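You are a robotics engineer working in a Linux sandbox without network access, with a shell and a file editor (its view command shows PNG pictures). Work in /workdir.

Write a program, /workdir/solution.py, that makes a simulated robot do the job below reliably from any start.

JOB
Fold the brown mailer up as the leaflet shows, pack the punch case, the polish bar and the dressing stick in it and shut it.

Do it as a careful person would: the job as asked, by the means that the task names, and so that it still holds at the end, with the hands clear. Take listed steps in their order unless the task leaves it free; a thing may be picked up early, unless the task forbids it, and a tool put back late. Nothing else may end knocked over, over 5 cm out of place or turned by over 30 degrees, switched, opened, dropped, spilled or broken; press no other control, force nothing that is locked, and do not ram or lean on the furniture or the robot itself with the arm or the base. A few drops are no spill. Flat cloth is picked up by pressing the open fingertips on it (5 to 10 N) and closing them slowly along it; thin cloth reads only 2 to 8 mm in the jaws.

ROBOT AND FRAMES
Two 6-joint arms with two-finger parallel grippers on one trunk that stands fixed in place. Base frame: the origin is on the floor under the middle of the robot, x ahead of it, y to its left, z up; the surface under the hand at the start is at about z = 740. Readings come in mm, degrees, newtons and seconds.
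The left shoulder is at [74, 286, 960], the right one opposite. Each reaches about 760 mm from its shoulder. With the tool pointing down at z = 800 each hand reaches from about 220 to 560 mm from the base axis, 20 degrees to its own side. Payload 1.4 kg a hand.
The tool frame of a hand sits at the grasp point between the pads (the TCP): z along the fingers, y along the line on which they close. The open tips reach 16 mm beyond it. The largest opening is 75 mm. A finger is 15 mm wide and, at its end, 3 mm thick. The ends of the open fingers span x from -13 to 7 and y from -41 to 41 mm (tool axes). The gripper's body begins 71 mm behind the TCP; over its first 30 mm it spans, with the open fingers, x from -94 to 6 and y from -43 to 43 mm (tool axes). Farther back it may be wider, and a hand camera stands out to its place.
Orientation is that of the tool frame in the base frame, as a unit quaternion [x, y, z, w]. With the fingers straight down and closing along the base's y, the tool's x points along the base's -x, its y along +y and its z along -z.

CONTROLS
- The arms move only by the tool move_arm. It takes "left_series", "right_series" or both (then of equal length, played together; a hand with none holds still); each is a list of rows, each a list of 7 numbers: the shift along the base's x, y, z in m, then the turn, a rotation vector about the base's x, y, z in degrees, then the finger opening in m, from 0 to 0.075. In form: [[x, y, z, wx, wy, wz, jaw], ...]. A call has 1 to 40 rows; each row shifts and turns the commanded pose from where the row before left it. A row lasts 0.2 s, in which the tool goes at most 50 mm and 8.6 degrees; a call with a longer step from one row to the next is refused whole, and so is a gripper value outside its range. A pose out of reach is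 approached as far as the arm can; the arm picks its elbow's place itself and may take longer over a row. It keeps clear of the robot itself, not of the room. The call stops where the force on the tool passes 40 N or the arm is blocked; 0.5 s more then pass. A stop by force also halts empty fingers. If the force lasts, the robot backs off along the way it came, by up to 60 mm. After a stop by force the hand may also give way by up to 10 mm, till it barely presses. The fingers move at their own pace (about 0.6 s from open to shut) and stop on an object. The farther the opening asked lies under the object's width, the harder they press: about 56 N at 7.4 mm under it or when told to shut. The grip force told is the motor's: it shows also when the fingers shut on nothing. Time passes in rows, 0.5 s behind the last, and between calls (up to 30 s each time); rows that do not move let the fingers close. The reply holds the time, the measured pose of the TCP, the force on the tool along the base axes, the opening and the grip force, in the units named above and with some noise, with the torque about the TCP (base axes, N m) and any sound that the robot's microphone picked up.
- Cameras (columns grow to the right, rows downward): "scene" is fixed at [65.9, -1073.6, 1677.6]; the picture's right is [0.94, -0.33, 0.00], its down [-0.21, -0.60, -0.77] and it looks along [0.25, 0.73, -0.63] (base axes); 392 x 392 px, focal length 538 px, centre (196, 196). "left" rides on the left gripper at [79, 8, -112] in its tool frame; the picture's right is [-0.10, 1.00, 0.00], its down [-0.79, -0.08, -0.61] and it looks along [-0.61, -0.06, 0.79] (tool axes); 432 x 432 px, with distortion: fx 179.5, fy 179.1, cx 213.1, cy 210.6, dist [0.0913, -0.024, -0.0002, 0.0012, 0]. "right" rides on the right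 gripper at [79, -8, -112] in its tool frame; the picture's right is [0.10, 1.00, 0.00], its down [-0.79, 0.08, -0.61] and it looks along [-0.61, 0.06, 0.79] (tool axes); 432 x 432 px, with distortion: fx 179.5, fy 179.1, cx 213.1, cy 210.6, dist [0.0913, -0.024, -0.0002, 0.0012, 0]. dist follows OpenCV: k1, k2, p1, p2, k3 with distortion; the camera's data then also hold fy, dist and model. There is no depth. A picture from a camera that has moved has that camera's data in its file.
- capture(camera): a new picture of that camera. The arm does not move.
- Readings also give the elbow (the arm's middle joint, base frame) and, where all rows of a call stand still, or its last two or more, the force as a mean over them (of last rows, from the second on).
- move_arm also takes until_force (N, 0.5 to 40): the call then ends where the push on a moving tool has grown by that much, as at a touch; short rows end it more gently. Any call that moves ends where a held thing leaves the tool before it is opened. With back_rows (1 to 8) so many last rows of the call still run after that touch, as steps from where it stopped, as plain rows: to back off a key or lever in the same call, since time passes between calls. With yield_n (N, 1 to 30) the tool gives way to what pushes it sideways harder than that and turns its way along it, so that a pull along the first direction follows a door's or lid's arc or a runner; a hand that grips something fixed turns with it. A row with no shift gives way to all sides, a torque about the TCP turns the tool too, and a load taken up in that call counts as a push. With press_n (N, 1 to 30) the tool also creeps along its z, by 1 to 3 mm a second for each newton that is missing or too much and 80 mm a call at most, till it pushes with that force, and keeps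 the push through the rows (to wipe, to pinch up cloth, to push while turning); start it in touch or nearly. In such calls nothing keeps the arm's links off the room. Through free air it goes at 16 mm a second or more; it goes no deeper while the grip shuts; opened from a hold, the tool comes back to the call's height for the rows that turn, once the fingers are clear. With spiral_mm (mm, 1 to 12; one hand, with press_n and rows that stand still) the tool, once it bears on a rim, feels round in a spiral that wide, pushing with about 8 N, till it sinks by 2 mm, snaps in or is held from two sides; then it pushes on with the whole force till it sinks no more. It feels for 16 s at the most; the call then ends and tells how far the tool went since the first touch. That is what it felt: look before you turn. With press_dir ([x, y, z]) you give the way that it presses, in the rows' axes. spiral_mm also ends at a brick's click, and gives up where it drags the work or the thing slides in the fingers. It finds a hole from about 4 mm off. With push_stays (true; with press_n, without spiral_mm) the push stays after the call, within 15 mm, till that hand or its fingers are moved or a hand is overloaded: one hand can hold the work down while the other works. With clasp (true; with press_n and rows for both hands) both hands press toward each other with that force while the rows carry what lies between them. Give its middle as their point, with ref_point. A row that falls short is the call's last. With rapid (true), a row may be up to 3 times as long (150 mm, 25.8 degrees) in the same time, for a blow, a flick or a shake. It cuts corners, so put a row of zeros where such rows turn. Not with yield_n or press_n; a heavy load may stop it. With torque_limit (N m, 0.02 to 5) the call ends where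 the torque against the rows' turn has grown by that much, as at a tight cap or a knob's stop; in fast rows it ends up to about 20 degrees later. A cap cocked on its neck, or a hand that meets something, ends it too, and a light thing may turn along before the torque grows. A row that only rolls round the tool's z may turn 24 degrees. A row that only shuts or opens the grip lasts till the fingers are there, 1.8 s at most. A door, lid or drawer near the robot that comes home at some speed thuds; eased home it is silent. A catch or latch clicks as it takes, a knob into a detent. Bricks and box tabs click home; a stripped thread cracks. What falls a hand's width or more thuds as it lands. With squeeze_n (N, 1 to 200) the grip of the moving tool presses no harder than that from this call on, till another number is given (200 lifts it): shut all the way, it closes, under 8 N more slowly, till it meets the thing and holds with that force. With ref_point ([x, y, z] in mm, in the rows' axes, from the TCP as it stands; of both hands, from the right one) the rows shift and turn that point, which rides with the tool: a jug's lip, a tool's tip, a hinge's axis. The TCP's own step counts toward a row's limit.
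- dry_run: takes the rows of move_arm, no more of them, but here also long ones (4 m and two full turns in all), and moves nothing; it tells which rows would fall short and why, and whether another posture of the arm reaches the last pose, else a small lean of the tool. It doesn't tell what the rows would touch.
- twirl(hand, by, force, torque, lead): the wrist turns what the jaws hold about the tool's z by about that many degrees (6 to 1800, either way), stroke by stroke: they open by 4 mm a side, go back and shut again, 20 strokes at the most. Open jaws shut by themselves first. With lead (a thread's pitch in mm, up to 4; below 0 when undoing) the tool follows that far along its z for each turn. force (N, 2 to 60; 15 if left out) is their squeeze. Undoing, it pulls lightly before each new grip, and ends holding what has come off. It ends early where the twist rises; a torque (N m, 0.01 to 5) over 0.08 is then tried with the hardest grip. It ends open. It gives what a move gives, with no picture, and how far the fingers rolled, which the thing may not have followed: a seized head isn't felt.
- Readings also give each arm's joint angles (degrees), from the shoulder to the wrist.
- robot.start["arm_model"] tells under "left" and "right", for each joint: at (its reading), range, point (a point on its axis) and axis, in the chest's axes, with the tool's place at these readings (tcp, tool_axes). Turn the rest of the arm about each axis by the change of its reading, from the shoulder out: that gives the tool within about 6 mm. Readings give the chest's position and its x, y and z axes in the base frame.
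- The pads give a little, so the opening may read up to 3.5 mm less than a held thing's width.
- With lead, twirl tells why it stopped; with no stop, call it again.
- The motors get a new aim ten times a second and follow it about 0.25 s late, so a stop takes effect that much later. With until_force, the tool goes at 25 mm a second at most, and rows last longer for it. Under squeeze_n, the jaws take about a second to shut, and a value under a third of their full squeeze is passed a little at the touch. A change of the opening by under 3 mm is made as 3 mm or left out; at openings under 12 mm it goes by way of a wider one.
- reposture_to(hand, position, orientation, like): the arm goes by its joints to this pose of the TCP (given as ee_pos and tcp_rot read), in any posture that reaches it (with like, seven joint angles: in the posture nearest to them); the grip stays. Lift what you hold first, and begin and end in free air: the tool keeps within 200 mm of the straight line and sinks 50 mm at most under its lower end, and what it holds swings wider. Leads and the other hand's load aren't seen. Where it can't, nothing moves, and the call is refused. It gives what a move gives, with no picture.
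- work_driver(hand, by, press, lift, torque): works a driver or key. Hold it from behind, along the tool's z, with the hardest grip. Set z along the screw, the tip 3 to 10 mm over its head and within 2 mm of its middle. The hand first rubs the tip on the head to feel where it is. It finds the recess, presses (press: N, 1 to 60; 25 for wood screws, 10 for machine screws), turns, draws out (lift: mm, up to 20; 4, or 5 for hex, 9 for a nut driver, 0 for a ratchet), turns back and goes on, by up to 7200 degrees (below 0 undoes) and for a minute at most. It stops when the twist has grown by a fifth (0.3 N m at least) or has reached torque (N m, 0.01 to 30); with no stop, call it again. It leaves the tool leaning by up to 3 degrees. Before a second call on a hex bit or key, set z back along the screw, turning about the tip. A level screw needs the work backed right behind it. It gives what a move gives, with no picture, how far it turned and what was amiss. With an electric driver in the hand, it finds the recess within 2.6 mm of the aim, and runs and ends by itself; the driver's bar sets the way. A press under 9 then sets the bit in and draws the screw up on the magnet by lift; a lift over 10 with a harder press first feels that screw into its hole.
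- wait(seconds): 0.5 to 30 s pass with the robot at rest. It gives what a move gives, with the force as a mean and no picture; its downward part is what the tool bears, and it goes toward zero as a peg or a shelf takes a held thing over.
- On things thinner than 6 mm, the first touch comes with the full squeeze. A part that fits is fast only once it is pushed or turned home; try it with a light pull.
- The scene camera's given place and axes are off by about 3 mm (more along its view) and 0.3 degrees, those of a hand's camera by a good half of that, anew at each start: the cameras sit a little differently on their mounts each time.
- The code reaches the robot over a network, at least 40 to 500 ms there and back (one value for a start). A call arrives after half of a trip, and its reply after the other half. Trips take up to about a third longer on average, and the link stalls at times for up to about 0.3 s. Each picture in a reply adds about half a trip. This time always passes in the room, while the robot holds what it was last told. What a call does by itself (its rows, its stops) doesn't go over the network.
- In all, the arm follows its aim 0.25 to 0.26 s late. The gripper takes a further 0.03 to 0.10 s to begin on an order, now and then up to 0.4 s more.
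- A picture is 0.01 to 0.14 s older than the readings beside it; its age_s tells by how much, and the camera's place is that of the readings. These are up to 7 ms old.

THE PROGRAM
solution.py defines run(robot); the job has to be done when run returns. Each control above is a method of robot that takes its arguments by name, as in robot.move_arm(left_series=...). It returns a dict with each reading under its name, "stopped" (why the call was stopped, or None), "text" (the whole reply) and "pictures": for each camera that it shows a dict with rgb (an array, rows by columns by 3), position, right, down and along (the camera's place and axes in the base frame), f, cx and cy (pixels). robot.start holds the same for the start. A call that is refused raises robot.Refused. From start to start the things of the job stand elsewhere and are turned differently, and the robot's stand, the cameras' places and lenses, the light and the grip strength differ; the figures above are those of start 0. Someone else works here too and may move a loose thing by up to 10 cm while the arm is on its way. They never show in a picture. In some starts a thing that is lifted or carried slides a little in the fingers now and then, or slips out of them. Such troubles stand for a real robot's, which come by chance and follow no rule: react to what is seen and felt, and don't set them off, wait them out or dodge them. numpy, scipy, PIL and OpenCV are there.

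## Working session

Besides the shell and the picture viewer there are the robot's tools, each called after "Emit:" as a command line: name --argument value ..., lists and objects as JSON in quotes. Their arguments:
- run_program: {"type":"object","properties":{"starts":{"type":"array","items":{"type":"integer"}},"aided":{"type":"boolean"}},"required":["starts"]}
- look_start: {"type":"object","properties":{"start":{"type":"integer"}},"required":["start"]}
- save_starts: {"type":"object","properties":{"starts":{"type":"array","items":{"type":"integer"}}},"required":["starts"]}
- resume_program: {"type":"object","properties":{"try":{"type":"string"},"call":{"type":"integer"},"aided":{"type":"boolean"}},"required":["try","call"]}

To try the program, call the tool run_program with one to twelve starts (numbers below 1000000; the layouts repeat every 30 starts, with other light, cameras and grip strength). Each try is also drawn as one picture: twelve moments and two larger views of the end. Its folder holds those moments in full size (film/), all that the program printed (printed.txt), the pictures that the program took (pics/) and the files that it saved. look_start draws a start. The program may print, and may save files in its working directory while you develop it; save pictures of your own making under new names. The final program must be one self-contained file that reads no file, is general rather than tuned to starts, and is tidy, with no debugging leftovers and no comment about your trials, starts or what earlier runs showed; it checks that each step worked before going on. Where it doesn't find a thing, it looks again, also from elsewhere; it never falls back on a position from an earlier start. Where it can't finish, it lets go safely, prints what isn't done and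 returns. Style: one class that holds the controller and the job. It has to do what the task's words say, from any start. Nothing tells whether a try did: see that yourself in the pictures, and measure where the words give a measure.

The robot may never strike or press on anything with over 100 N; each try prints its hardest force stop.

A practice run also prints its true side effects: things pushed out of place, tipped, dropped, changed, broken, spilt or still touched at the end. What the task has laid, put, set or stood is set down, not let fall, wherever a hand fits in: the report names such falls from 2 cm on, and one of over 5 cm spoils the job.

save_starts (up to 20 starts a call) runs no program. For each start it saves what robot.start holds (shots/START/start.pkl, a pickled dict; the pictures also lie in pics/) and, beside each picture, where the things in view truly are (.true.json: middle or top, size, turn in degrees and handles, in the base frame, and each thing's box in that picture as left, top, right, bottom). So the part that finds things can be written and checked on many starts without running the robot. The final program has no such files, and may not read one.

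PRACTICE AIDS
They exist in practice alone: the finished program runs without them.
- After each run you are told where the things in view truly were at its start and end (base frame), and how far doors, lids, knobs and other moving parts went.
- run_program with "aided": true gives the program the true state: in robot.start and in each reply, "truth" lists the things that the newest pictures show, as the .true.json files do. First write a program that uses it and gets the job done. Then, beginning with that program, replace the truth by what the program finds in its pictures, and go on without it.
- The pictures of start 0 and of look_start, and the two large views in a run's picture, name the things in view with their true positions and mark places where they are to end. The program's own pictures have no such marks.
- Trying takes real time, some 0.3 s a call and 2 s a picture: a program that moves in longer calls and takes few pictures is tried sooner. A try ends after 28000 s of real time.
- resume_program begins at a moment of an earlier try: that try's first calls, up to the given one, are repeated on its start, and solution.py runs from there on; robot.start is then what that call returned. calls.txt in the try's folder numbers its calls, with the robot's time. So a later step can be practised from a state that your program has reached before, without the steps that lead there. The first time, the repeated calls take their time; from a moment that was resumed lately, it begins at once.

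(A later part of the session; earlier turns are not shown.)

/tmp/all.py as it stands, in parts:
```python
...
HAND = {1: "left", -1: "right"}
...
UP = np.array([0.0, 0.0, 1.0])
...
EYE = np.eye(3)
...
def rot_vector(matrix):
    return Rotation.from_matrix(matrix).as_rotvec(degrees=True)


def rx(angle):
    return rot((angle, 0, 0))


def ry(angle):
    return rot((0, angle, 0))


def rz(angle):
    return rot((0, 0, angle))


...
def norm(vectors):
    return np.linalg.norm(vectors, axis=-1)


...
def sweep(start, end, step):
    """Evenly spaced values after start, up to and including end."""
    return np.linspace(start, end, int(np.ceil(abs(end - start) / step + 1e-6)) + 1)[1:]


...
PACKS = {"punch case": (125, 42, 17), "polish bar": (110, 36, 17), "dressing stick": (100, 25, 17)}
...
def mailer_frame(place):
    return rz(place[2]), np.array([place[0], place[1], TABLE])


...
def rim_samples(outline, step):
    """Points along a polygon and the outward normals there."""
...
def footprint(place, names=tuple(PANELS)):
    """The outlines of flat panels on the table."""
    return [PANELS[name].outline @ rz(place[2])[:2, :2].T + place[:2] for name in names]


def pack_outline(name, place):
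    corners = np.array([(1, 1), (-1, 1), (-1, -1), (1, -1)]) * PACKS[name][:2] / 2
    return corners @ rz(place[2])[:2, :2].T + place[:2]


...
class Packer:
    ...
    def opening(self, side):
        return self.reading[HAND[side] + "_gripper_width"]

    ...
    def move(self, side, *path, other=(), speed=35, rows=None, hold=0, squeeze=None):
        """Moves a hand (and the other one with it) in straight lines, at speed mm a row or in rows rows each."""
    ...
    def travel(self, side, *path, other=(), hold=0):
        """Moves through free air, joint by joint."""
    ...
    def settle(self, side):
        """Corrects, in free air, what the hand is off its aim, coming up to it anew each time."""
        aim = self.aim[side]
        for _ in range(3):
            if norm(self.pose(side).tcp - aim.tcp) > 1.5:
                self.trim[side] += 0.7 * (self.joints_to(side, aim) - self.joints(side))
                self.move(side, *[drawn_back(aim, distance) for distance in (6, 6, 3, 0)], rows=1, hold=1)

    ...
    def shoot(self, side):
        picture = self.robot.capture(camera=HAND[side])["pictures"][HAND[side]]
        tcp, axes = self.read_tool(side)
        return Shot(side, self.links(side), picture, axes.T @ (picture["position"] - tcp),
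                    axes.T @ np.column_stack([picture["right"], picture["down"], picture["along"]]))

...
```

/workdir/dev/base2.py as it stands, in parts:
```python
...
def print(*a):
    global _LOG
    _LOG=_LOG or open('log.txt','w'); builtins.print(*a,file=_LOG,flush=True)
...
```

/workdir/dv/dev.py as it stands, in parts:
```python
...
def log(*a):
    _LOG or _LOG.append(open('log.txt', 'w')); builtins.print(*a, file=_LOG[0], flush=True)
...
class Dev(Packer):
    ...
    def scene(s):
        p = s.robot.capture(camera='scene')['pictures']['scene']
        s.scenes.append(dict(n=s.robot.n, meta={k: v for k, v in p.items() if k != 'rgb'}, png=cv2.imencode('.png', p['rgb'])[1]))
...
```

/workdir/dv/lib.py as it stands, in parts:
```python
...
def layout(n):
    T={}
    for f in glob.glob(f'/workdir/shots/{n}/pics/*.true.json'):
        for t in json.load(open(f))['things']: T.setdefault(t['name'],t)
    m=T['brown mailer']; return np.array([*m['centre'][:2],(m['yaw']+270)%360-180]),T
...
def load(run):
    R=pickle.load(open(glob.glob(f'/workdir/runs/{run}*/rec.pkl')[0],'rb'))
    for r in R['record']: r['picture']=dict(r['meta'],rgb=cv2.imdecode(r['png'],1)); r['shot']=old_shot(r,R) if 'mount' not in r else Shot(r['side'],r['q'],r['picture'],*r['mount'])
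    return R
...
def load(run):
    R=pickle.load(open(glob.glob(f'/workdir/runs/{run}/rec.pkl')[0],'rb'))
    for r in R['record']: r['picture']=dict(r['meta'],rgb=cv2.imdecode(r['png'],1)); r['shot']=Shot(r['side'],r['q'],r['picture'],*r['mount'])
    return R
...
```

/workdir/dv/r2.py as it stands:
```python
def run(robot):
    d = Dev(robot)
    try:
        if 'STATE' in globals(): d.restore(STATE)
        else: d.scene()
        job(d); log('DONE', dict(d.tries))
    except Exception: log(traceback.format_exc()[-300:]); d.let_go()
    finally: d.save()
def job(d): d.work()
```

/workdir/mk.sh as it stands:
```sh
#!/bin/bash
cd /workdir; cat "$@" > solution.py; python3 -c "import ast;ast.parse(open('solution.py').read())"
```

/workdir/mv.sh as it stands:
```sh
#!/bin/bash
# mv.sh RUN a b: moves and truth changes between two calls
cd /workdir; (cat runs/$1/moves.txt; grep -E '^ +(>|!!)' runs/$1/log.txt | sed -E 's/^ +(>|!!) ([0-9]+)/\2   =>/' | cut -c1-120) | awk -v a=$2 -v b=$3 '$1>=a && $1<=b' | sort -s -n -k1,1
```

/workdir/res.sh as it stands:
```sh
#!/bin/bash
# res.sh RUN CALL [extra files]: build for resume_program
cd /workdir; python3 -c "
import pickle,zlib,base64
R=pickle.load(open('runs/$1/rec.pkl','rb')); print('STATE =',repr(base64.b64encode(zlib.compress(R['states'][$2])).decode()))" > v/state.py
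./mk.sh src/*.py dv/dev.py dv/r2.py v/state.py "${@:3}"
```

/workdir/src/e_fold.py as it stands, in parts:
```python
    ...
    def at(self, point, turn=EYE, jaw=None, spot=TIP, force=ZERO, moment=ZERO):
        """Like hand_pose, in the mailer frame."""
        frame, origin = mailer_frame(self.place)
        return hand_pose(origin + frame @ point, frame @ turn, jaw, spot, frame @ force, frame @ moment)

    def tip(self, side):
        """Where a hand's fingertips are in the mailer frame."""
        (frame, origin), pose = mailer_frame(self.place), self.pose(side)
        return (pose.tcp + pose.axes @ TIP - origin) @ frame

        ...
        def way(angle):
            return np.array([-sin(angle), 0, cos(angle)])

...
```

```bash
cd /workdir; for s in 42 43 44 45 48; do echo $s; grep -E '^(== .* slide the|   pack)' runs/103_start$s/log.txt | awk '/slide/{f=1} f' | head -12 | sed -E 's/ t=[0-9]+ slide the//; s/ +/ /g; s/true.*//' | tr '\n' ' '; echo; done; ./mv.sh 103_start48 103 160 | grep -E 'slide_pack' | cut -c1-130; ./mv.sh 103_start43 86 122 | grep -E 'slide_pack' | cut -c1-130; grep '  pack' runs/103_start4[35]/log.txt | grep dress | cut -c18-100
```

```text
42
== 47 punch case  pack punch [524.6 331.9 74.7]  == 65 polish bar  pack polis [ 283.4 -355.5 88.7]  == 83 polish bar  pack polis [ 296.3 -374.3 86. ]  == 100 dressing stick  pack dress [ 518.1 -226.2 160.6]  == 119 dressing stick  pack dress [ 531.8 -234.5 160. ]   pack punch [525.2 331.5 74. ]   pack polis [ 297.5 -374.5 87.3]  
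43
== 47 punch case  pack punch [472.6 362.6 134. ]  == 66 polish bar  pack polis [ 530.6 -268.1 44.7]  == 86 dressing stick  pack dress [ 325.8 -311. 90. ]  == 105 dressing stick  pack dress [ 317.5 -323.8 88.6]  == 123 dressing stick  pack dress [ 313.5 -332.9 88.7]   pack punch [472.1 361.9 134. ]   pack polis [ 531. -269.5 46. ]  
44
== 47 dressing stick  pack dress [ 443.7 -363.1 152. ]  == 64 polish bar  pack polis [ 328.9 -324.5 170. ]  == 88 polish bar  pack polis [ 326.2 -327.1 169.3]  == 105 polish bar  pack polis [ 323. -327.6 170.7]   pack punch [394.1 388.2 90.7]   pack polis [ 322.4 -330. 170. ]   pack dress [ 442.5 -363.4 151.3]  
45
== 47 polish bar  pack polis [ 536. -239.6 96.7]  == 70 dressing stick  pack dress [ 333.9 -308.4 31.3]  == 92 dressing stick  pack dress [ 331.3 -311.7 31.3]  == 112 dressing stick  pack dress [ 329.9 -313.4 30.6]   pack punch [365.7 443.7 32. ]   pack polis [ 536. -242.1 96.6]   pack dress [ 329.7 -312.8 30.7]  
48
== 47 polish bar  pack polis [ 533.8 -305.6 15.4]  == 68 punch case  pack punch [537.1 349. 31.3]  == 86 polish bar  pack polis [ 533.1 -331.7 12.7]  == 103 dressing stick  pack dress [ 341. -260.2 38. ]  == 122 dressing stick  pack dress [ 340.1 -269.2 38. ]  == 141 dressing stick  pack dress [ 338.1 -277.6 38. ]  
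104 slide_pack:1416 r at[143 -302 87] e[0.1 -1.6 0.4] r[0 0 0] F[-1 0 1] j0.0/37
105 slide_pack:1417 r at[141 -303 27] e[0.3 0.3 0.1] r[0 0 0] F[0 1 2] j0.0/37
106 slide_pack:1419 r at[141 -303 17] e[-2.2 -2.8 -4. ] r[-1 0 0] F[-4 -2 5] j0.0/37
107 slide_pack:1422 r at[149 -344 17] e[-3.4 -9.5 -5.2] r[-2 0 1] F[-4 -1 1] j0.0/37
108 slide_pack:1422 r at[158 -384 17] e[-0.6 -8.3 -4.6] r[-2 0 1] F[-6 -1 1] j0.0/38
109 slide_pack:1422 r at[169 -424 17] e[-0.1 -9. -6.5] r[-2 0 0] F[-2 0 0] j0.0/38
110 slide_pack:1425 r at[172 -424 87] e[-0.8 -1.4 -0.1] r[0 0 0] F[-2 0 -3] j0.0/37
123 slide_pack:1416 r at[144 -313 87] e[-1.3 -1. 0.1] r[0 0 0] F[-5 -3 0] j0.0/40
124 slide_pack:1417 r at[141 -314 27] e[0.6 0.6 1. ] r[0 0 0] F[0 0 4] j0.0/40
125 slide_pack:1419 r at[141 -314 17] e[-2. -4.6 -4. ] r[-1 0 0] F[-2 2 4] j0.0/40
126 slide_pack:1422 r at[149 -351 17] e[-2.7 -8.6 -5.2] r[-2 0 0] F[1 1 -1] j0.0/40
127 slide_pack:1422 r at[158 -388 17] e[0.8 -8.4 -4.3] r[-2 0 1] F[-4 0 2] j0.0/40
128 slide_pack:1422 r at[169 -424 17] e[-1.3 -8.5 -6.8] r[-2 0 0] F[-4 1 2] j0.0/40
129 slide_pack:1425 r at[171 -424 87] e[-0.9 -1.5 -0.2] r[-1 0 0] F[0 -1 -4] j0.0/41
142 slide_pack:1416 r at[145 -322 87] e[-0.4 -1.3 0.8] r[0 0 0] F[2 1 0] j0.0/41
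143 slide_pack:1417 r at[142 -323 27] e[0.2 -0.9 0.6] r[0 0 0] F[0 0 2] j0.0/42
144 slide_pack:1419 r at[142 -323 17] e[-2.6 -3.5 -4.1] r[0 1 0] F[-1 0 3] j0.0/41
145 slide_pack:1422 r at[150 -357 17] e[-3.3 -7.7 -5.3] r[-2 0 1] F[0 1 1] j0.0/42
146 slide_pack:1422 r at[159 -391 17] e[0.7 -7.9 -5. ] r[-2 0 1] F[-4 0 0] j0.0/41
147 slide_pack:1422 r at[169 -424 17] e[-0.4 -8.7 -5.8] r[-2 0 1] F[-2 0 0] j0.0/42
148 slide_pack:1425 r at[171 -424 87] e[-0.4 -2.1 0.1] r[-1 0 0] F[-1 -1 -2] j0.0/42
87 slide_pack:1416 r at[-80 -307 87] e[-0.8 -0.1 -0.6] r[0 0 0] F[-3 0 1] j0.0/39
88 slide_pack:1417 r at[-77 -308 27] e[0.4 0.1 0.1] r[0 0 0] F[0 -1 2] j0.0/38
89 slide_pack:1419 r at[-77 -308 17] e[-3.3 -0.4 -3.1] r[0 1 0] F[-1 0 4] j0.0/38
90 slide_pack:1422 r at[-123 -321 17] e[-6.5 -0.2 -3.1] r[0 1 0] F[3 0 1] j0.0/38
91 slide_pack:1422 r at[-172 -331 17] e[-8.1 0.1 -3.1] r[0 2 0] F[-1 2 2] j0.0/38
92 slide_pack:1422 r at[-214 -343 18] e[-8.6 0.2 -4.5] r[-1 2 0] F[2 -2 -1] j0.0/39
93 slide_pack:1425 r at[-206 -349 87] e[-1.1 -0.4 0.6] r[0 0 0] F[-1 0 -2] j0.0/38
106 slide_pack:1416 r at[-170 -323 87] e[-0.4 0.4 0. ] r[0 0 0] F[-2 1 1] j0.0/38
107 slide_pack:1417 r at[-175 -320 28] e[0.4 -0.1 -0.1] r[0 0 0] F[1 0 1] j0.0/38
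108 slide_pack:1419 r at[-175 -320 18] e[-2.2 -0.9 -3. ] r[0 0 0] F[-2 2 4] j0.0/38
109 slide_pack:1422 r at[-199 -339 18] e[-3.5 -4.4 -3.6] r[-1 1 0] F[2 0 0] j0.0/37
110 slide_pack:1422 r at[-224 -359 18] e[-5. -5.8 -4.1] r[-2 1 1] F[-1 2 1] j0.0/38
111 slide_pack:1425 r at[-217 -365 87] e[-1.4 -0.3 -0.1] r[0 0 0] F[-1 0 -1] j0.0/38
log.txt:   pack dress [ 393.9 -256.    98. ] true [ 390. -254.  748.  -82.    0.]
log.txt:   pack dress [ 325.8 -311.    90. ] true [ 322. -311.  748.  -90.    0.]
log.txt:   pack dress [ 317.5 -323.8   88.6] true [ 314. -323.  748.  -91.    0.]
log.txt:   pack dress [ 313.5 -332.9   88.7] true [ 310. -332.  748.  -92.    0.]
log.txt:   pack dress [ 309.6 -332.9   93.4] true [ 306. -333.  748.  -87.    0.]
log.txt:   pack dress [ 386.3 -250.3   35.3] true [ 388. -251.  748. -145.    0.]
log.txt:   pack dress [ 333.9 -308.4   31.3] true [ 336. -309.  748. -149.    0.]
log.txt:   pack dress [ 331.3 -311.7   31.3] true [ 333. -312.  748. -149.    0.]
log.txt:   pack dress [ 329.9 -313.4   30.6] true [ 332. -314.  748. -149.    0.]
log.txt:   pack dress [ 329.7 -312.8   30.7] true [ 332. -314.  748. -149.    0.]
```

```bash
cd /workdir; python3 - <<'E'
import re,glob,numpy as np
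for d in sorted(glob.glob('runs/103*')+glob.glob('runs/101*')):
    L=open(d+'/log.txt').read().split('\n'); M=[l for l in open(d+'/moves.txt') if 'slide_pack' in l]
    pos={}
    for i,l in enumerate(L):
        if m:=re.match(r'== (\d+) t=\d+ (.*)',l): n=int(m[1]); st=m[2]
        if m:=re.match(r' +pack (\w+) \[([^\]]*)\] true \[([^\]]*)\]',l):
            p=np.array(m[2].split(),float)
            if m[1] in pos and st.startswith('slide') and m[1] in st:
                mm=[x for x in M if n<int(x.split()[0])<n+16]
                v=[(np.array(re.search(r'at\[([^\]]*)',x)[1].split(),float),np.array(re.search(r' e\[([^\]]*)',x)[1].split(),float),re.search(r'F\[([^\]]*)',x)[1].split()[2]) for x in mm]
                k=[j for j,x in enumerate(v) if x[0][2]<24]
                want=np.linalg.norm(v[k[-1]][0][:2]-v[k[0]][0][:2]); got=np.linalg.norm(p[:2]-pos[m[1]][:2]); way=p[:2]-pos[m[1]][:2]
                r=np.hypot(pos[m[1]][0]-60,abs(pos[m[1]][1])-300)
                print(d[14:],m[1][:2],f'r{r:.0f} {got:.0f}/{want:.0f} a{(np.degrees(np.arctan2(way[1],way[0]))-p[2]+90)%180-90:.0f} z{v[k[0]][1][2]:.0f}',end=' | ')
            pos[m[1]]=p
    st=''
    print()
E
python3 -c "
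import json
for t in json.load(open('/workdir/shots/0/000_scene.true.json')) if 0 else []: pass
"; ls shots/0; python3 - <<'E'
import json,glob
f=glob.glob('/workdir/shots/0/**/*scene*.true.json',recursive=True)+glob.glob('/workdir/pics/*scene.true.json')
T=json.load(open(f[0])); T=T if isinstance(T,list) else T.get('things',T)
for t in T:
    if t['name'] in ('punch case','polish bar','dressing stick'): print(t)
E
```

```text
30 pu r349 130/127 a-63 z-2 | 30 po r443 65/77 a14 z-3 | 30 dr r526 45/56 a-31 z-4 | 30 po r458 16/19 a-38 z-3 | 
32 pu r403 89/94 a-71 z-3 | 32 pu r355 110/112 a-15 z-2 | 32 dr r505 27/29 a71 z-4 | 
33 pu r493 16/17 a-86 z-3 | 33 dr r544 70/67 a30 z-6 | 
35 pu r512 91/94 a52 z-4 | 
36 pu r425 210/210 a-83 z-2 | 36 po r409 57/65 a-83 z-3 | 36 po r413 6/18 a-87 z-4 | 
38 po r382 36/40 a-81 z-3 | 38 dr r444 36/41 a-30 z-2 | 
39 po r500 126/136 a-17 z-4 | 39 dr r270 80/58 a67 z-8 | 
40 pu r402 73/75 a54 z-3 | 40 dr r416 72/88 a16 z-2 | 
41 po r276 25/29 a-89 z-4 | 41 dr r419 26/28 a89 z-4 | 
42 pu r430 35/30 a-70 z-1 | 42 po r174 65/82 a51 z-5 | 42 po r230 23/22 a38 z-5 | 42 dr r372 108/128 a1 z-3 | 42 dr r464 16/18 a-11 z-4 | 
43 pu r384 38/37 a80 z-1 | 43 po r443 93/108 a72 z-3 | 43 dr r337 88/141 a-51 z-3 | 43 dr r266 15/63 a-32 z-3 | 43 dr r259 10/48 a-22 z-4 | 
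44 dr r387 16/24 a-64 z-5 | 44 po r471 246/296 a53 z-4 | 44 po r270 4/31 a55 z-5 | 44 po r268 3/28 a18 z-5 | 
45 po r563 142/153 a-29 z-4 | 45 dr r330 78/158 a17 z-4 | 45 dr r274 4/70 a20 z-5 | 45 dr r272 2/64 a20 z-5 | 
46 po r579 122/125 a-63 z-5 | 46 dr r410 160/174 a-63 z-3 | 46 pu r571 92/95 a69 z-5 | 46 dr r307 9/17 a-68 z-3 | 
47 po r357 65/73 a-89 z-3 | 47 dr r571 133/137 a-39 z-5 | 
48 po r497 133/139 a72 z-4 | 48 pu r412 88/88 a11 z-2 | 48 po r474 26/30 a76 z-6 | 48 dr r287 11/124 a44 z-4 | 48 dr r284 9/114 a46 z-4 | 48 dr r282 9/105 a39 z-4 | 
pics
start.pkl
{'name': 'punch case', 'centre': [407.0, 297.0, 748.0], 'size': [125.0, 42.0, 17.0], 'yaw': 33.0, 'tilt': 0, 'foot_top_z': [740.0, 757.0], 'box': [137, 125, 173, 144]}
{'name': 'polish bar', 'centre': [504.0, -263.0, 748.0], 'size': [110.0, 36.0, 17.0], 'yaw': 91.0, 'tilt': 0, 'foot_top_z': [740.0, 757.0], 'box': [242, 232, 275, 271]}
{'name': 'dressing stick', 'centre': [567.0, -447.0, 748.0], 'size': [100.0, 25.0, 17.0], 'yaw': 46.0, 'tilt': 0, 'foot_top_z': [740.0, 757.0], 'box': [306, 281, 330, 321]}
```

```bash
cd /workdir; python3 - <<'E'
import re,glob,pickle,numpy as np
for d in sorted(glob.glob('runs/103*')+glob.glob('runs/101*')):
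    R=pickle.load(open(d+'/rec.pkl','rb')); L=open(d+'/log.txt').read().split('\n')
    steps={int(m[1]):m[2] for l in L if (m:=re.match(r'== (\d+) t=\d+ (.*)',l))}
    last={}; out=[]
    for r in R['record']:
        st=steps.get(max([k for k in steps if k<r['n']],default=-1),'survey')
        for k,p in r['truth'][2].items():
            if k in last and np.linalg.norm(p[:2]-last[k][:2])>8 and k not in st: out.append(f"{k[:5]} {last[k][:2].astype(int)}->{p[:2].astype(int)} @{r['n']} {st[:20]}")
            last[k]=p
    print(d[5:],out)
E
python3 - <<'E'
exec(open('/workdir/dv/lib.py').read())
def dist(a,b):
    P=lambda o:rim_samples(o,3)[0][:,:2]
    return cKDTree(P(a)).query(P(b))[0].min()
out=[]
for n in range(30):
    place,T=layout(n); O={k:pack_outline(k,np.array([*T[k]['centre'][:2],T[k]['yaw']])) for k in PACKS}
    out.append((round(dist(O['polish bar'],O['dressing stick'])),round(min(dist(o,f) for o in O.values() for f in footprint(place) if len(rim_samples(f,3)[0])))))
print(out)
E
```

```text
101_start30 []
101_start32 []
101_start33 []
101_start35 []
101_start36 []
101_start38 []
101_start39 []
101_start40 []
103_start41 []
103_start42 []
103_start43 []
103_start44 []
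103_start45 []
103_start46 []
103_start47 []
103_start48 []
[(111, 14), (30, 77), (212, 34), (113, 33), (133, 42), (84, 61), (84, 41), (219, 23), (67, 59), (174, 60), (71, 17), (50, 69), (140, 33), (41, 3), (142, 7), (162, 41), (115, 16), (147, 27), (105, 22), (87, 75), (60, 21), (233, 7), (192, 48), (155, 32), (76, 14), (154, 13), (49, 5), (130, 60), (115, 27), (88, 12)]
```

```bash
cd /workdir; cat > v/pst.py <<'E'
import re,glob,sys,numpy as np
for d in sorted(sum([glob.glob(f'runs/{p}*') for p in sys.argv[2:]],[])):
    L=open(d+'/log.txt').read().split('\n'); M=[l for l in open(d+'/moves.txt')]
    steps=[(int(m[1]),m[2]) for l in L if (m:=re.match(r'== (\d+) t=\d+ (.*)',l))]+[(9999,'')]
    out=[]
    for (a,st),(b,_) in zip(steps,steps[1:]):
        if not re.match(sys.argv[1],st): continue
        mm=[x for x in M if a<int(x.split()[0])<b and ' pinch:' in x]
        if len(mm)<5: continue
        E=lambda x:np.array(re.search(r' e\[([^\]]*)',x)[1].split(),float); J=lambda x:re.search(r' j(\S+)',x)[1]
        ok=not J(mm[-1]).endswith('/0')
        out.append(f"{mm[0].split()[2]} e{E(mm[2])[0]:.0f},{E(mm[2])[1]:.0f},{E(mm[2])[2]:.1f} {E(mm[3])[0]:.0f},{E(mm[3])[1]:.0f} {J(mm[3])} {J(mm[-1]) if ok else 'FAIL'}")
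    print(d[5:].replace('_start',':'),' | '.join(out))
E
python3 v/pst.py 'raise the back' 101 103; python3 v/pst.py 'crease the' 103
```

```text
101:30 r e-2,-0,-3.3 -4,-1 64.4/12 64.6/13
101:32 l e-1,-1,-1.7 -4,-0 63.1/12 63.1/12
101:33 r e-1,1,-4.4 -7,2 62.6/8 FAIL | r e-3,2,-4.7 -7,2 63.6/12 63.4/10
101:35 l e1,-2,-1.9 -3,-0 62.0/13 62.0/13
101:36 r e1,1,-3.1 -7,0 60.5/14 59.8/10
101:38 l e-0,0,0.1 -3,2 62.8/14 62.5/13
101:39 r e-2,1,-2.9 -5,0 63.8/13 63.1/9
101:40 r e0,2,-1.5 -5,0 63.1/8 63.1/8
103:41 l e0,-1,-1.4 -4,-0 62.7/8 FAIL | l e-1,-1,-1.2 -4,-1 64.7/11 64.7/11
103:42 l e-0,-2,1.3 -4,0 63.2/12 63.2/11
103:43 r e0,0,-2.9 -5,-1 63.1/12 63.1/11
103:44 l e-1,-2,-1.2 -5,-1 63.3/13 63.3/13
103:45 l e-0,-0,-0.2 -4,1 62.6/16 62.4/14
103:46 r e-1,1,-3.8 -6,0 63.4/10 63.4/10
103:47 r e0,2,-3.1 -5,-0 63.4/12 63.4/11
103:48 l e0,-1,-2.7 -11,1 50.2/0 FAIL | l e-1,-1,-2.5 -6,-0 63.7/13 FAIL | l e-1,-1,-2.4 -6,-0 64.2/14 FAIL | l e-1,-0,-2.2 -5,-0 64.5/11 FAIL | l e0,1,-2.3 -6,2 63.2/9 63.2/9
103:41 l e-8,0,-2.1 0,0 69.2/13 68.9/12 | l e0,2,-0.1 -0,2 70.3/13 69.4/8 | r e-1,-3,-1.7 -2,-2 69.2/13 69.2/12
103:42 l e-6,1,-0.6 1,-0 67.6/11 67.3/11 | l e-1,2,2.0 -1,1 70.4/14 69.4/9 | r e-2,-2,-2.4 -2,-1 71.3/11 69.4/8
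103:43 r e-7,-3,-2.0 -0,-1 66.7/13 66.7/12 | l e-2,2,1.4 -2,2 70.2/10 69.5/15 | r e-2,-2,-1.4 -2,-1 70.0/14 69.3/11
103:44 l e-9,1,-1.7 -2,0 68.0/8 67.8/7 | l e-2,1,0.7 -2,2 69.7/13 69.4/13 | r e-2,-1,-3.7 -2,-0 70.0/15 69.4/12
103:45 l e-8,3,-1.4 -0,1 67.3/9 67.3/9 | l e2,2,0.9 2,1 70.2/15 69.4/10 | r e-4,-1,-3.2 -4,-0 69.9/13 69.4/10
103:46 r e-8,-2,-2.6 -1,-2 68.4/14 68.0/13 | l e-2,2,-0.6 -2,0 69.8/15 69.5/11 | r e-2,-2,-2.2 -3,-1 70.6/10 68.8/12
103:47 r e-8,-2,-2.3 -0,-2 66.6/15 66.6/14 | l e-2,2,-0.9 -3,1 69.8/14 69.1/11 | r e-2,-2,-1.4 -2,-2 69.8/16 69.1/11
103:48 l e-6,-0,-0.2 -1,1 68.4/14 68.1/13 | l e-2,2,-0.4 -2,2 70.5/10 68.9/12 | r e-8,-0,-3.9 -14,9 51.0/0 FAIL | r e-5,-1,-4.4 -3,1 69.4/14 69.4/13
```

```bash
cd /workdir; cat > v/j2.py <<'E'
def tpinch(self, side, hinge, azimuth, length, tilt, inset, l0, sq=12, wait=4, step=0.5, pr=22, dr=4.5):
        inward, shut = rz(azimuth)[:, 0], length - inset - 1.5
        point, wide = np.array([*hinge, 0]) - inset * inward, min(75, shut + 8)
        def pose(height, lean, jaw=None, span=wide, press=0, draw=0, lift=0):
            back = tilt + max(0, tilt) * max(0, lean - 10) / 15
            turn = rz(azimuth) @ ry(lean) @ rx(side * back) @ rz(90 * side)
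            spot = ({1: 7, 0: -1, -1: -9}[np.sign(tilt)], -side * span / 2, 16)
            return self.at(point + height * UP, turn, jaw, spot, draw * inward - press * UP,
                           np.cross(turn[:, 1] * side * span, lift * UP) / 1000)
        def pinching(lean):
            return pose(0, lean, shut - 17, shut, np.interp(lean, (15, 45), (pr, 15)),
                        np.interp(lean, (15, 35), (dr, 0)), np.interp(lean, (0, 7), (0, 2.5)))
        self.move(side, pose(30, l0, wide))
        self.move(side, pose(8, l0), speed=15)
        self.settle(side)
        self.move(side, pose(0, l0), pose(0, l0, None, wide, pr), speed=4, hold=1)
        self.move(side, *map(pinching, [l0] * wait + [*sweep(l0, 1, step), 2, 4, 7]), rows=1, squeeze=sq)
        a=self.robot.angles; back=rz(-self.place[2]); p=self.pose(side)
        lean=(back@rot_vector(p.axes@pose(0,0).axes.T))[1]
        log('T',l0,sq,wait,step,pr,dr,f"back {a['back']:.1f} ear {a['back ear',side]:.1f} lean {-lean:.1f} diff {a['back']+lean:.1f} jaw {self.opening(side):.1f}/{self.reading[HAND[side]+'_gripper_force']:.0f}",self.tip(side))
        self.move(side, pose(3, 7, 75), hold=2, squeeze=200)
def job(d):
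    side=d.lead
    d.travel(side, d.at((-20, 117 * side, 140), EYE, 75), d.at((90, 117 * side, 90), rz(-90 * side)))
    for rep in range(3):
        for l0 in (-2.2,-3,-3.8,-4.6):
            tpinch(d,side,(59,117*side),180,69.5,-3,6,l0)
E
./res.sh 103_start48 256 v/j2.py
```

```text
(no output)
```

Emit:
resume_program --try "103_start48" --call 256 --aided true

```text
start 48: the program ran to its end; ended at 626 s after 64 calls; force stops 0; side effects: parcel left back ear is still touched; parcel left side is still touched; picture: runs/104_start48/film.png
truly, at the start (base frame, mm): brown mailer middle [293.0, 83.0, 741.0], turned -104.0 degrees; punch case middle [486.0, 291.0, 748.0], turned -154.0 degrees; brown mailer inside top [296.0, 82.0, 743.0], turned -104.0 degrees; polish bar middle [556.0, -172.0, 748.0], turned -152.0 degrees; dressing stick middle [358.0, -248.0, 748.0], turned -141.0 degrees; brown mailer right back ear middle [354.0, -58.0, 741.0], turned to 0.0 degrees (shut 90.0, open 0.0); brown mailer right inner wall middle [240.0, -124.0, 741.0], turned to 0.0 degrees (shut 90.0, open 0.0); brown mailer right lid wing middle [448.0, -75.0, 741.0], turned to 0.0 degrees (shut 90.0, open 0.0); brown mailer right wall top middle [249.0, -86.0, 741.0], turned to 0.0 degrees (shut 90.0, open 0.0); brown mailer right outer wall middle [259.0, -48.0, 741.0], turned to -0.0 degrees (shut 90.0, open 0.0); brown mailer left outer wall middle [326.0, 214.0, 741.0], turned to -0.0 degrees (shut 90.0, open 0.0); brown mailer left front ear middle [231.0, 224.0, 741.0], turned to -0.0 degrees (shut 90.0, open 0.0); brown mailer left wall top middle [336.0, 252.0, 741.0], turned to 0.0 degrees (shut 90.0, open 0.0); brown mailer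 front wall middle [200.0, 107.0, 741.0], turned to -0.0 degrees (shut 90.0, open 0.0); brown mailer left back ear middle [414.0, 177.0, 741.0], turned to 0.0 degrees (shut 90.0, open 0.0); brown mailer back wall middle [385.0, 59.0, 741.0], turned to -0.0 degrees (shut 90.0, open 0.0)
truly, at the end (base frame, mm): brown mailer middle [367.0, 46.0, 743.0], turned -95.0 degrees; punch case middle [549.0, 352.0, 748.0], turned -148.0 degrees; brown mailer inside top [371.0, 46.0, 744.0], turned -95.0 degrees; polish bar middle [547.0, -331.0, 748.0], turned -167.0 degrees; dressing stick middle [355.0, -276.0, 748.0], turned -142.0 degrees; brown mailer left back ear middle [472.0, 159.0, 744.0], turned to 1.5 degrees (shut 90.0, open 0.0); brown mailer left lid wing middle [566.0, 143.0, 743.0], turned to 0.7 degrees (shut 90.0, open 0.0); brown mailer left outer wall middle [379.0, 181.0, 743.0], turned to 0.6 degrees (shut 90.0, open 0.0); brown mailer left wall top middle [383.0, 220.0, 744.0], turned to 0.9 degrees (shut 90.0, open 0.0); brown mailer back wall middle [463.0, 38.0, 743.0], turned to -2.1 degrees (shut 90.0, open 0.0); brown mailer left inner wall middle [386.0, 260.0, 745.0], turned to 0.0 degrees (shut 90.0, open 0.0); brown mailer lid middle [556.0, 30.0, 743.0], turned to 0.6 degrees (shut 90.0, open 0.0); brown mailer left front ear middle [312.0, 173.0, 776.0], turned to -0.7 degrees (shut 90.0, open 0.0); brown mailer front wall middle [301.0, 52.0, 777.0], turned to 79.2 degrees (shut 90.0, open 0.0); brown mailer right inner wall middle [348.0, -167.0, 743.0], turned to 0.0 degrees (shut 90.0, open 0.0); brown mailer right wall top middle [352.0, -128.0, 743.0], turned to 0.0 degrees (shut 90.0, open 0.0)
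truly, parts that move: brown mailer right back ear turns from 90 (shut) to 0 (open) degrees: 0 at the start, 0 to 0 on the way, 0 at the end; brown mailer right inner wall turns from 90 (shut) to 0 (open) degrees: 0 at the start, 0 to 0.1 on the way, 0 at the end; brown mailer right lid wing turns from 90 (shut) to 0 (open) degrees: 0 at the start, 0 to 0 on the way, 0 at the end; brown mailer right wall top turns from 90 (shut) to 0 (open) degrees: 0 at the start, -0.1 to 0 on the way, 0 at the end; brown mailer right outer wall turns from 90 (shut) to 0 (open) degrees: -0 at the start, -0 to 0.2 on the way, 0 at the end; brown mailer left outer wall turns from 90 (shut) to 0 (open) degrees: -0 at the start, -0.2 to 1.8 on the way, 0.6 at the end; brown mailer left front ear turns from 90 (shut) to 0 (open) degrees: -0 at the start, -10.9 to 0.1 on the way, -0.7 at the end; brown mailer left wall top turns from 90 (shut) to 0 (open) degrees: 0 at the start, -0.1 to 0.9 on the way, 0.9 at the end
```

```bash
cd /workdir; d=$(ls -d runs/* | tail -1); echo $d; grep -E '^T|m=' $d/log.txt | sort -s -k2,2; tail -2 $d/log.txt
```

```text
runs/104_start48
T -2.2 12 4 0.5 22 4.5 back 8.4 ear -0.5 lean 6.0 diff 2.4 jaw 64.5/10 [ 91.1 124.1  -0.5]
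T -2.2 12 4 0.5 22 4.5 back 9.1 ear -0.5 lean 6.4 diff 2.7 jaw 64.5/14 [ 93.8 124.9  -0.5]
T -2.2 12 4 0.5 22 4.5 back 9.0 ear -0.5 lean 6.2 diff 2.8 jaw 64.5/15 [ 92.6 125.4  -0.4]
T -3 12 4 0.5 22 4.5 back 9.6 ear -0.6 lean 6.5 diff 3.1 jaw 64.5/8 [ 93.5 125.1  -0.3]
T -3 12 4 0.5 22 4.5 back 8.6 ear -0.4 lean 6.2 diff 2.4 jaw 64.5/10 [ 93.8 125.3  -0.3]
T -3 12 4 0.5 22 4.5 back 9.3 ear -0.5 lean 6.4 diff 2.9 jaw 64.5/10 [ 94.1 124.8  -0.1]
T -3.8 12 4 0.5 22 4.5 back 9.0 ear -0.6 lean 6.0 diff 3.0 jaw 64.5/9 [ 94.  125.2  -0.4]
T -3.8 12 4 0.5 22 4.5 back 9.4 ear -0.6 lean 6.4 diff 3.0 jaw 64.5/12 [ 93.8 125.2  -0.3]
T -3.8 12 4 0.5 22 4.5 back 10.0 ear -0.6 lean 6.9 diff 3.1 jaw 64.5/10 [ 94.5 124.9  -0.2]
T -4.6 12 4 0.5 22 4.5 back 9.8 ear -0.6 lean 6.8 diff 3.0 jaw 64.5/9 [ 95.4 124.9  -0.1]
T -4.6 12 4 0.5 22 4.5 back 9.9 ear -0.6 lean 6.5 diff 3.4 jaw 64.5/12 [ 94.1 124.4  -0.3]
T -4.6 12 4 0.5 22 4.5 back 9.6 ear -0.6 lean 6.4 diff 3.2 jaw 64.5/11 [ 94.4 124.4  -0.2]
   > 0 front=82 m=[369  44  -5]
   > 266 back=10 m=[373  46  -6]
   > 267 back=-2 m=[368  47  -6]
   > 273 back=9 lid=-11 m=[375  45  -5]
   > 274 back=-2 lid=0 m=[368  47  -5]
   > 277 m=[372  45  -5]
   > 278 back=10 lid=-12 m=[376  44  -5]
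   > 279 back=-2 lid=0 m=[367  47  -5]
   > 283 back=9 m=[374  45  -5]
   > 284 back=-2 m=[368  47  -5]
   > 288 back=9 lid=-10 m=[375  45  -5]
   > 289 back=-2 lid=0 m=[368  47  -5]
   > 293 back=9 m=[374  45  -5]
   > 294 back=-2 m=[368  47  -5]
   > 298 back=10 m=[375  44  -5]
   > 299 back=-2 m=[369  45  -5]
   > 303 back=9 m=[373  45  -5]
   > 304 back=-2 m=[368  46  -5]
   > 308 back=9 m=[375  44  -5]
   > 309 back=-2 m=[367  47  -5]
   > 312 m=[372  45  -5]
   > 313 front=79 back=10 lid=-12 m=[376  44  -5]
   > 314 back=-3 lid=0 m=[367  47  -5]
   > 316 m=[371  46  -5] tilt=4
   > 319 back=10 lid=-12 m=[376  43  -5]
   > 320 back=-2 lid=1 m=[367  46  -5]
   > 320 back=-2 lid=1 m=[367  46  -5]
DONE {'slide the polish bar': 2, 'slide the punch case': 1, 'slide the dressing stick': 3, 'take the blank to where I crease the front wall': 1, 'crease the front wall': 1, 'raise the front wall': 1, 'take the blank to where I raise the back wall': 1, 'raise the back wall': 1}
```

```bash
cd /workdir; python3 - <<'E'
s=open('v/j2.py').read()
a=s.index("        a=self.robot.angles"); 
s=s[:a]+'''        for l in (7,9,11,13,15,17,19):
            if l>7: self.move(side,pinching(l))
            a=self.robot.angles; back=rz(-self.place[2]); p=self.pose(side)
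            lean=(back@rot_vector(p.axes@pose(0,0).axes.T))
            far=back@(p.tcp+p.axes@(-9,-side*self.opening(side)/2,16)-mailer_frame(self.place)[1])
            log('T',l,f"back {a['back']:.1f} ear {a['back ear',side]:.1f} lid {a['lid']:.1f} out {a['outer',side]:.1f} tilt {self.robot.tilt} diff {a['back']+lean[1]:.1f} jaw {self.opening(side):.1f}/{self.reading[HAND[side]+'_gripper_force']:.0f}",lean,far)
            self.shoot(-side)
            if self.opening(side)<55: break
        ok=self.opening(side)>55
        self.move(side, pose(3, l, 75), hold=2, squeeze=200)
        return ok
def job(d):
    side=d.lead
    d.travel(side, d.at((-20, 117 * side, 140), EYE, 75), d.at((90, 117 * side, 90), rz(-90 * side)))
    d.travel(-side,d.at((90,-30*side,45),ry(-5)@rx(side*62),75))
    for rep in range(3):
        if tpinch(d,side,(59,117*side),180,69.5,-3,6,-2.2): break
'''
open('v/j3.py','w').write(s)
E
./res.sh 103_start48 256 v/j3.py
```

```text
(no output)
```

Emit:
resume_program --try "103_start48" --call 256 --aided true

```text
start 48: the program ran to its end; ended at 528 s after 26 calls; force stops 0; side effects: parcel left back ear is still touched; parcel left side is still touched; picture: runs/105_start48/film.png
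truly, at the start (base frame, mm): brown mailer middle [293.0, 83.0, 741.0], turned -104.0 degrees; punch case middle [486.0, 291.0, 748.0], turned -154.0 degrees; brown mailer inside top [296.0, 82.0, 743.0], turned -104.0 degrees; polish bar middle [556.0, -172.0, 748.0], turned -152.0 degrees; dressing stick middle [358.0, -248.0, 748.0], turned -141.0 degrees; brown mailer right back ear middle [354.0, -58.0, 741.0], turned to 0.0 degrees (shut 90.0, open 0.0); brown mailer right inner wall middle [240.0, -124.0, 741.0], turned to 0.0 degrees (shut 90.0, open 0.0); brown mailer right lid wing middle [448.0, -75.0, 741.0], turned to 0.0 degrees (shut 90.0, open 0.0); brown mailer right wall top middle [249.0, -86.0, 741.0], turned to 0.0 degrees (shut 90.0, open 0.0); brown mailer right outer wall middle [259.0, -48.0, 741.0], turned to -0.0 degrees (shut 90.0, open 0.0); brown mailer left outer wall middle [326.0, 214.0, 741.0], turned to -0.0 degrees (shut 90.0, open 0.0); brown mailer left front ear middle [231.0, 224.0, 741.0], turned to -0.0 degrees (shut 90.0, open 0.0); brown mailer left wall top middle [336.0, 252.0, 741.0], turned to 0.0 degrees (shut 90.0, open 0.0); brown mailer front wall middle [200.0, 107.0, 741.0], turned to -0.0 degrees (shut 90.0, open 0.0); brown mailer left back ear middle [414.0, 177.0, 741.0], turned to 0.0 degrees (shut 90.0, open 0.0); brown mailer back wall middle [385.0, 59.0, 741.0], turned to -0.0 degrees (shut 90.0, open 0.0)
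truly, at the end (base frame, mm): brown mailer middle [362.0, 47.0, 742.0], turned -96.0 degrees; punch case middle [549.0, 352.0, 748.0], turned -148.0 degrees; brown mailer inside top [366.0, 46.0, 743.0], turned -96.0 degrees; polish bar middle [547.0, -331.0, 748.0], turned -167.0 degrees; dressing stick middle [355.0, -276.0, 748.0], turned -142.0 degrees; brown mailer left back ear middle [468.0, 158.0, 742.0], turned to 1.1 degrees (shut 90.0, open 0.0); brown mailer back wall middle [457.0, 37.0, 742.0], turned to -0.4 degrees (shut 90.0, open 0.0); brown mailer right back ear middle [444.0, -84.0, 742.0], turned to 0.0 degrees (shut 90.0, open 0.0); brown mailer left lid wing middle [562.0, 141.0, 742.0], turned to 0.4 degrees (shut 90.0, open 0.0); brown mailer left outer wall middle [376.0, 181.0, 742.0], turned to -0.0 degrees (shut 90.0, open 0.0); brown mailer left wall top middle [380.0, 221.0, 742.0], turned to 0.6 degrees (shut 90.0, open 0.0); brown mailer lid middle [551.0, 28.0, 742.0], turned to 0.4 degrees (shut 90.0, open 0.0); brown mailer right lid wing middle [539.0, -86.0, 742.0], turned to 0.0 degrees (shut 90.0, open 0.0); brown mailer left inner wall middle [383.0, 260.0, 742.0], turned to 0.1 degrees (shut 90.0, open 0.0); brown mailer right outer wall middle [349.0, -88.0, 742.0], turned to 0.0 degrees (shut 90.0, open 0.0); brown mailer left front ear middle [310.0, 174.0, 776.0], turned to -0.8 degrees (shut 90.0, open 0.0)
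truly, parts that move: brown mailer right back ear turns from 90 (shut) to 0 (open) degrees: 0 at the start, 0 to 0 on the way, 0 at the end; brown mailer right inner wall turns from 90 (shut) to 0 (open) degrees: 0 at the start, 0 to 0 on the way, 0 at the end; brown mailer right lid wing turns from 90 (shut) to 0 (open) degrees: 0 at the start, 0 to 0 on the way, 0 at the end; brown mailer right wall top turns from 90 (shut) to 0 (open) degrees: 0 at the start, -0.1 to 0 on the way, -0.1 at the end; brown mailer right outer wall turns from 90 (shut) to 0 (open) degrees: -0 at the start, -0 to -0 on the way, 0 at the end; brown mailer left outer wall turns from 90 (shut) to 0 (open) degrees: -0 at the start, -0.1 to 0.1 on the way, -0 at the end; brown mailer left front ear turns from 90 (shut) to 0 (open) degrees: -0 at the start, -0.8 to -0 on the way, -0.8 at the end; brown mailer left wall top turns from 90 (shut) to 0 (open) degrees: 0 at the start, 0 to 0.6 on the way, 0.6 at the end
```

```bash
cd /workdir; d=$(ls -d runs/* | tail -1); echo $d; grep -E '^T|!!' $d/log.txt; cat mont.py | head -30
```

```text
runs/105_start48
T 7 back 8.2 ear -0.8 lid -10.0 out 0.0 tilt 0 diff 2.3 jaw 64.0/10 [ 0.  -5.9  0.1] [ 58.4 116.8  -3.3]
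T 9 back 0.1 ear -0.1 lid 0.1 out 0.1 tilt 0 diff -6.0 jaw 43.7/0 [ 0.7 -6.1  0.3] [ 59.1 117.3  -3.7]
T 7 back 0.1 ear -0.1 lid 0.3 out 0.1 tilt 0 diff -5.4 jaw 61.1/0 [ 0.5 -5.5  0.1] [ 58.6 116.5  -3.3]
T 9 back 0.1 ear -0.1 lid 0.2 out 0.1 tilt 0 diff -6.2 jaw 43.7/0 [ 0.4 -6.3  0. ] [ 59.1 117.3  -3.7]
T 7 back 8.6 ear -0.5 lid -10.5 out -0.1 tilt 0 diff 2.5 jaw 64.5/11 [-0.5 -6.1  0.1] [ 59.  116.3  -4.4]
   !! 280 ['stopped in row 1 (left hand): the held thing left the tool; the commanded pose is now the measured one']
T 9 back -0.0 ear 0.9 lid 0.3 out -0.0 tilt 0 diff -8.0 jaw 47.6/0 [ 0.2 -8.  -0.1] [ 65.4 116.2   0.2]
import sys,glob,cv2,numpy as np
# mont.py run cam [cols scale crop(x0,y0,x1,y1) first last]
run=sorted(glob.glob(f'runs/{sys.argv[1]}*'))[-1]; cam=sys.argv[2]
kw=dict(a.split('=') for a in sys.argv[3:])
fs=sorted(glob.glob(f'{run}/pics/*_{cam}.png')) if cam!='film' else sorted(glob.glob(f'{run}/film/*.png'))
if 'n' in kw:
    ns=set(int(x) for x in kw['n'].split(',')); fs=[f for f in fs if int(f.split('/')[-1].split('_')[0]) in ns]
if 'r' in kw:
    a,b=map(int,kw['r'].split(',')); fs=[f for f in fs if a<=int(f.split('/')[-1].split('_')[0])<=b]
if 'last' in kw: fs=fs[-int(kw['last']):]
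ims=[]
for f in fs:
    im=cv2.imread(f)
    if 'left' in f or 'right' in f: im=im[::-1,::-1].copy()
    if cam=='*': im=cv2.resize(im,(432,432))
    if 'c' in kw: x0,y0,x1,y1=map(int,kw['c'].split(',')); im=im[y0:y1,x0:x1]
    s=float(kw.get('s',1)); im=cv2.resize(im,None,fx=s,fy=s,interpolation=cv2.INTER_CUBIC if s>1 else cv2.INTER_AREA)
    cv2.putText(im,f.split('/')[-1][:-4],(3,14),0,0.5,(0,255,255),1); ims.append(im)
k=int(kw.get('k',4))
while len(ims)%k: ims.append(0*ims[0])
out=np.vstack([np.hstack(ims[i:i+k]) for i in range(0,len(ims),k)]); cv2.imwrite(kw.get('o','v/a.png'),out); print(run,out.shape)
```

```bash
cd /workdir; python3 mont.py 105 right r=0,9999 k=3 s=1 last=6 >/dev/null; python3 - <<'E'
import cv2,glob,numpy as np
fs=sorted(glob.glob('/workdir/runs/105_start48/pics/*_right.png'))
print([f[-14:] for f in fs])
ims=[cv2.imread(f)[::-1,::-1] for f in fs[-6:]]
cv2.imwrite('/workdir/v/a.png',np.hstack([ims[0],cv2.resize(ims[0][150:294,130:274],None,fx=3,fy=3,interpolation=cv2.INTER_CUBIC),cv2.resize(ims[4][150:294,130:274],None,fx=3,fy=3,interpolation=cv2.INTER_CUBIC)]))
E
```

```text
['/296_right.png', '/303_right.png', '/305_right.png', '/312_right.png', '/314_right.png', '/320_right.png', '/322_right.png']
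```

View /workdir/v/a.png

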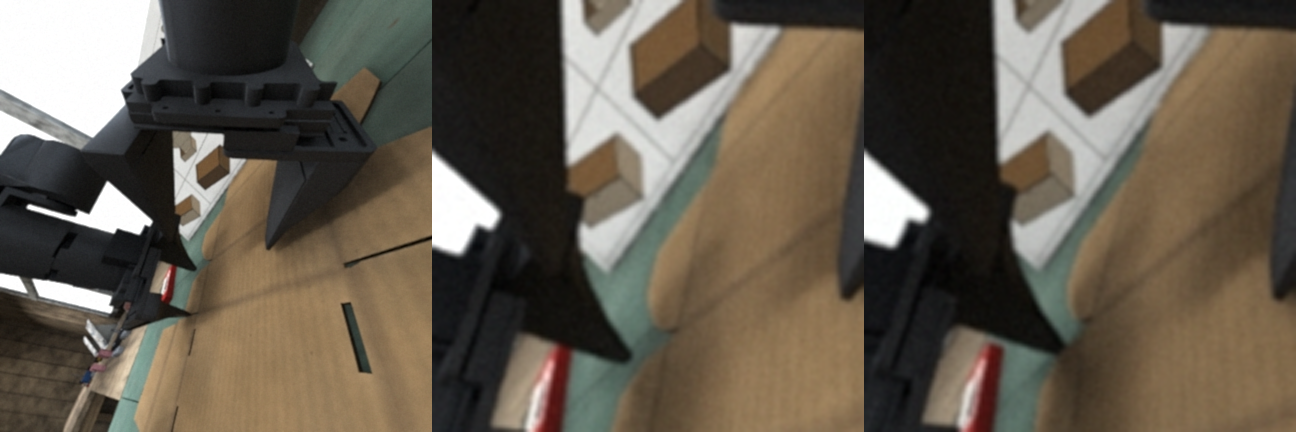

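```bash
cd /workdir; python3 - <<'E'
s=open('v/j2.py').read()
a=s.index("        a=self.robot.angles"); 
s=s[:a]+'''        out=[]
        for l in (7,8,9,9):
            if l>7: self.move(side,pinching(l))
            a=self.robot.angles; back=rz(-self.place[2]); p=self.pose(side)
            lean=(back@rot_vector(p.axes@pose(0,0).axes.T))
            if self.opening(side)<55 or a['back']<3: out.append('X'); break
            out.append(f"{a['back']+lean[1]:.1f}")
        log('T',l0,sq,wait,step,pr,dr,tilt,*out,f"{self.opening(side):.1f}")
        self.move(side, pose(3, 7, 75), hold=2, squeeze=200)
def job(d):
    side=d.lead
    d.travel(side, d.at((-20, 117 * side, 140), EYE, 75), d.at((90, 117 * side, 90), rz(-90 * side)))
    for rep in range(3):
        for tilt,k in ((-3,dict(l0=-2.2)),(-3,dict(l0=-4)),(-3,dict(l0=-5.5)),(-3,dict(l0=-4,sq=17)),(-3,dict(l0=-4,step=1)),(4,dict(l0=-4)),(0,dict(l0=-4))):
            tpinch(d,side,(59,(117 if tilt<0 else 133 if tilt>0 else 125)*side),180,69.5,tilt,6,**k)
'''
open('v/j3.py','w').write(s)
E
./res.sh 103_start48 256 v/j3.py
```

```text
(no output)
```

Emit:
resume_program --try "103_start48" --call 256 --aided true

```text
start 48: the program ran to its end; ended at 745 s after 118 calls; force stops 0; side effects: parcel left front ear is still touched; picture: runs/106_start48/film.png
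truly, at the start (base frame, mm): brown mailer middle [293.0, 83.0, 741.0], turned -104.0 degrees; punch case middle [486.0, 291.0, 748.0], turned -154.0 degrees; brown mailer inside top [296.0, 82.0, 743.0], turned -104.0 degrees; polish bar middle [556.0, -172.0, 748.0], turned -152.0 degrees; dressing stick middle [358.0, -248.0, 748.0], turned -141.0 degrees; brown mailer right back ear middle [354.0, -58.0, 741.0], turned to 0.0 degrees (shut 90.0, open 0.0); brown mailer right inner wall middle [240.0, -124.0, 741.0], turned to 0.0 degrees (shut 90.0, open 0.0); brown mailer right lid wing middle [448.0, -75.0, 741.0], turned to 0.0 degrees (shut 90.0, open 0.0); brown mailer right wall top middle [249.0, -86.0, 741.0], turned to 0.0 degrees (shut 90.0, open 0.0); brown mailer right outer wall middle [259.0, -48.0, 741.0], turned to -0.0 degrees (shut 90.0, open 0.0); brown mailer left outer wall middle [326.0, 214.0, 741.0], turned to -0.0 degrees (shut 90.0, open 0.0); brown mailer left front ear middle [231.0, 224.0, 741.0], turned to -0.0 degrees (shut 90.0, open 0.0); brown mailer left wall top middle [336.0, 252.0, 741.0], turned to 0.0 degrees (shut 90.0, open 0.0); brown mailer front wall middle [200.0, 107.0, 741.0], turned to -0.0 degrees (shut 90.0, open 0.0); brown mailer left back ear middle [414.0, 177.0, 741.0], turned to 0.0 degrees (shut 90.0, open 0.0); brown mailer back wall middle [385.0, 59.0, 741.0], turned to -0.0 degrees (shut 90.0, open 0.0)
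truly, at the end (base frame, mm): brown mailer middle [246.0, 34.0, 741.0], turned -81.0 degrees; punch case middle [549.0, 352.0, 748.0], turned -148.0 degrees; brown mailer inside top [250.0, 35.0, 743.0], turned -81.0 degrees; polish bar middle [547.0, -331.0, 748.0], turned -167.0 degrees; dressing stick middle [355.0, -276.0, 748.0], turned -142.0 degrees; brown mailer left lid wing middle [414.0, 178.0, 742.0], turned to 0.0 degrees (shut 90.0, open 0.0); brown mailer tuck flap middle [522.0, 80.0, 742.0], turned to 0.2 degrees (shut 90.0, open 0.0); brown mailer lid middle [433.0, 65.0, 742.0], turned to -0.0 degrees (shut 90.0, open 0.0); brown mailer left back ear middle [319.0, 169.0, 742.0], turned to 0.3 degrees (shut 90.0, open 0.0); brown mailer back wall middle [341.0, 50.0, 742.0], turned to 0.0 degrees (shut 90.0, open 0.0); brown mailer right lid wing middle [452.0, -48.0, 742.0], turned to 0.2 degrees (shut 90.0, open 0.0); brown mailer right inner wall middle [281.0, -177.0, 742.0], turned to 0.0 degrees (shut 90.0, open 0.0); brown mailer right wall top middle [275.0, -138.0, 742.0], turned to -0.0 degrees (shut 90.0, open 0.0); brown mailer right back ear middle [359.0, -70.0, 742.0], turned to 0.0 degrees (shut 90.0, open 0.0); brown mailer right outer wall middle [268.0, -99.0, 742.0], turned to 0.0 degrees (shut 90.0, open 0.0); brown mailer left outer wall middle [224.0, 167.0, 742.0], turned to 0.0 degrees (shut 90.0, open 0.0)
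truly, parts that move: brown mailer right back ear turns from 90 (shut) to 0 (open) degrees: 0 at the start, 0 to 0 on the way, 0 at the end; brown mailer right inner wall turns from 90 (shut) to 0 (open) degrees: 0 at the start, 0 to 0 on the way, 0 at the end; brown mailer right lid wing turns from 90 (shut) to 0 (open) degrees: 0 at the start, 0 to 0.2 on the way, 0.2 at the end; brown mailer right wall top turns from 90 (shut) to 0 (open) degrees: 0 at the start, -0.1 to 0 on the way, -0 at the end; brown mailer right outer wall turns from 90 (shut) to 0 (open) degrees: -0 at the start, -0.1 to -0 on the way, 0 at the end; brown mailer left outer wall turns from 90 (shut) to 0 (open) degrees: -0 at the start, -0 to 0.1 on the way, 0 at the end; brown mailer left front ear turns from 90 (shut) to 0 (open) degrees: -0 at the start, -0.8 to -0 on the way, -0.8 at the end; brown mailer left wall top turns from 90 (shut) to 0 (open) degrees: 0 at the start, 0 to 0 on the way, -0 at the end
```

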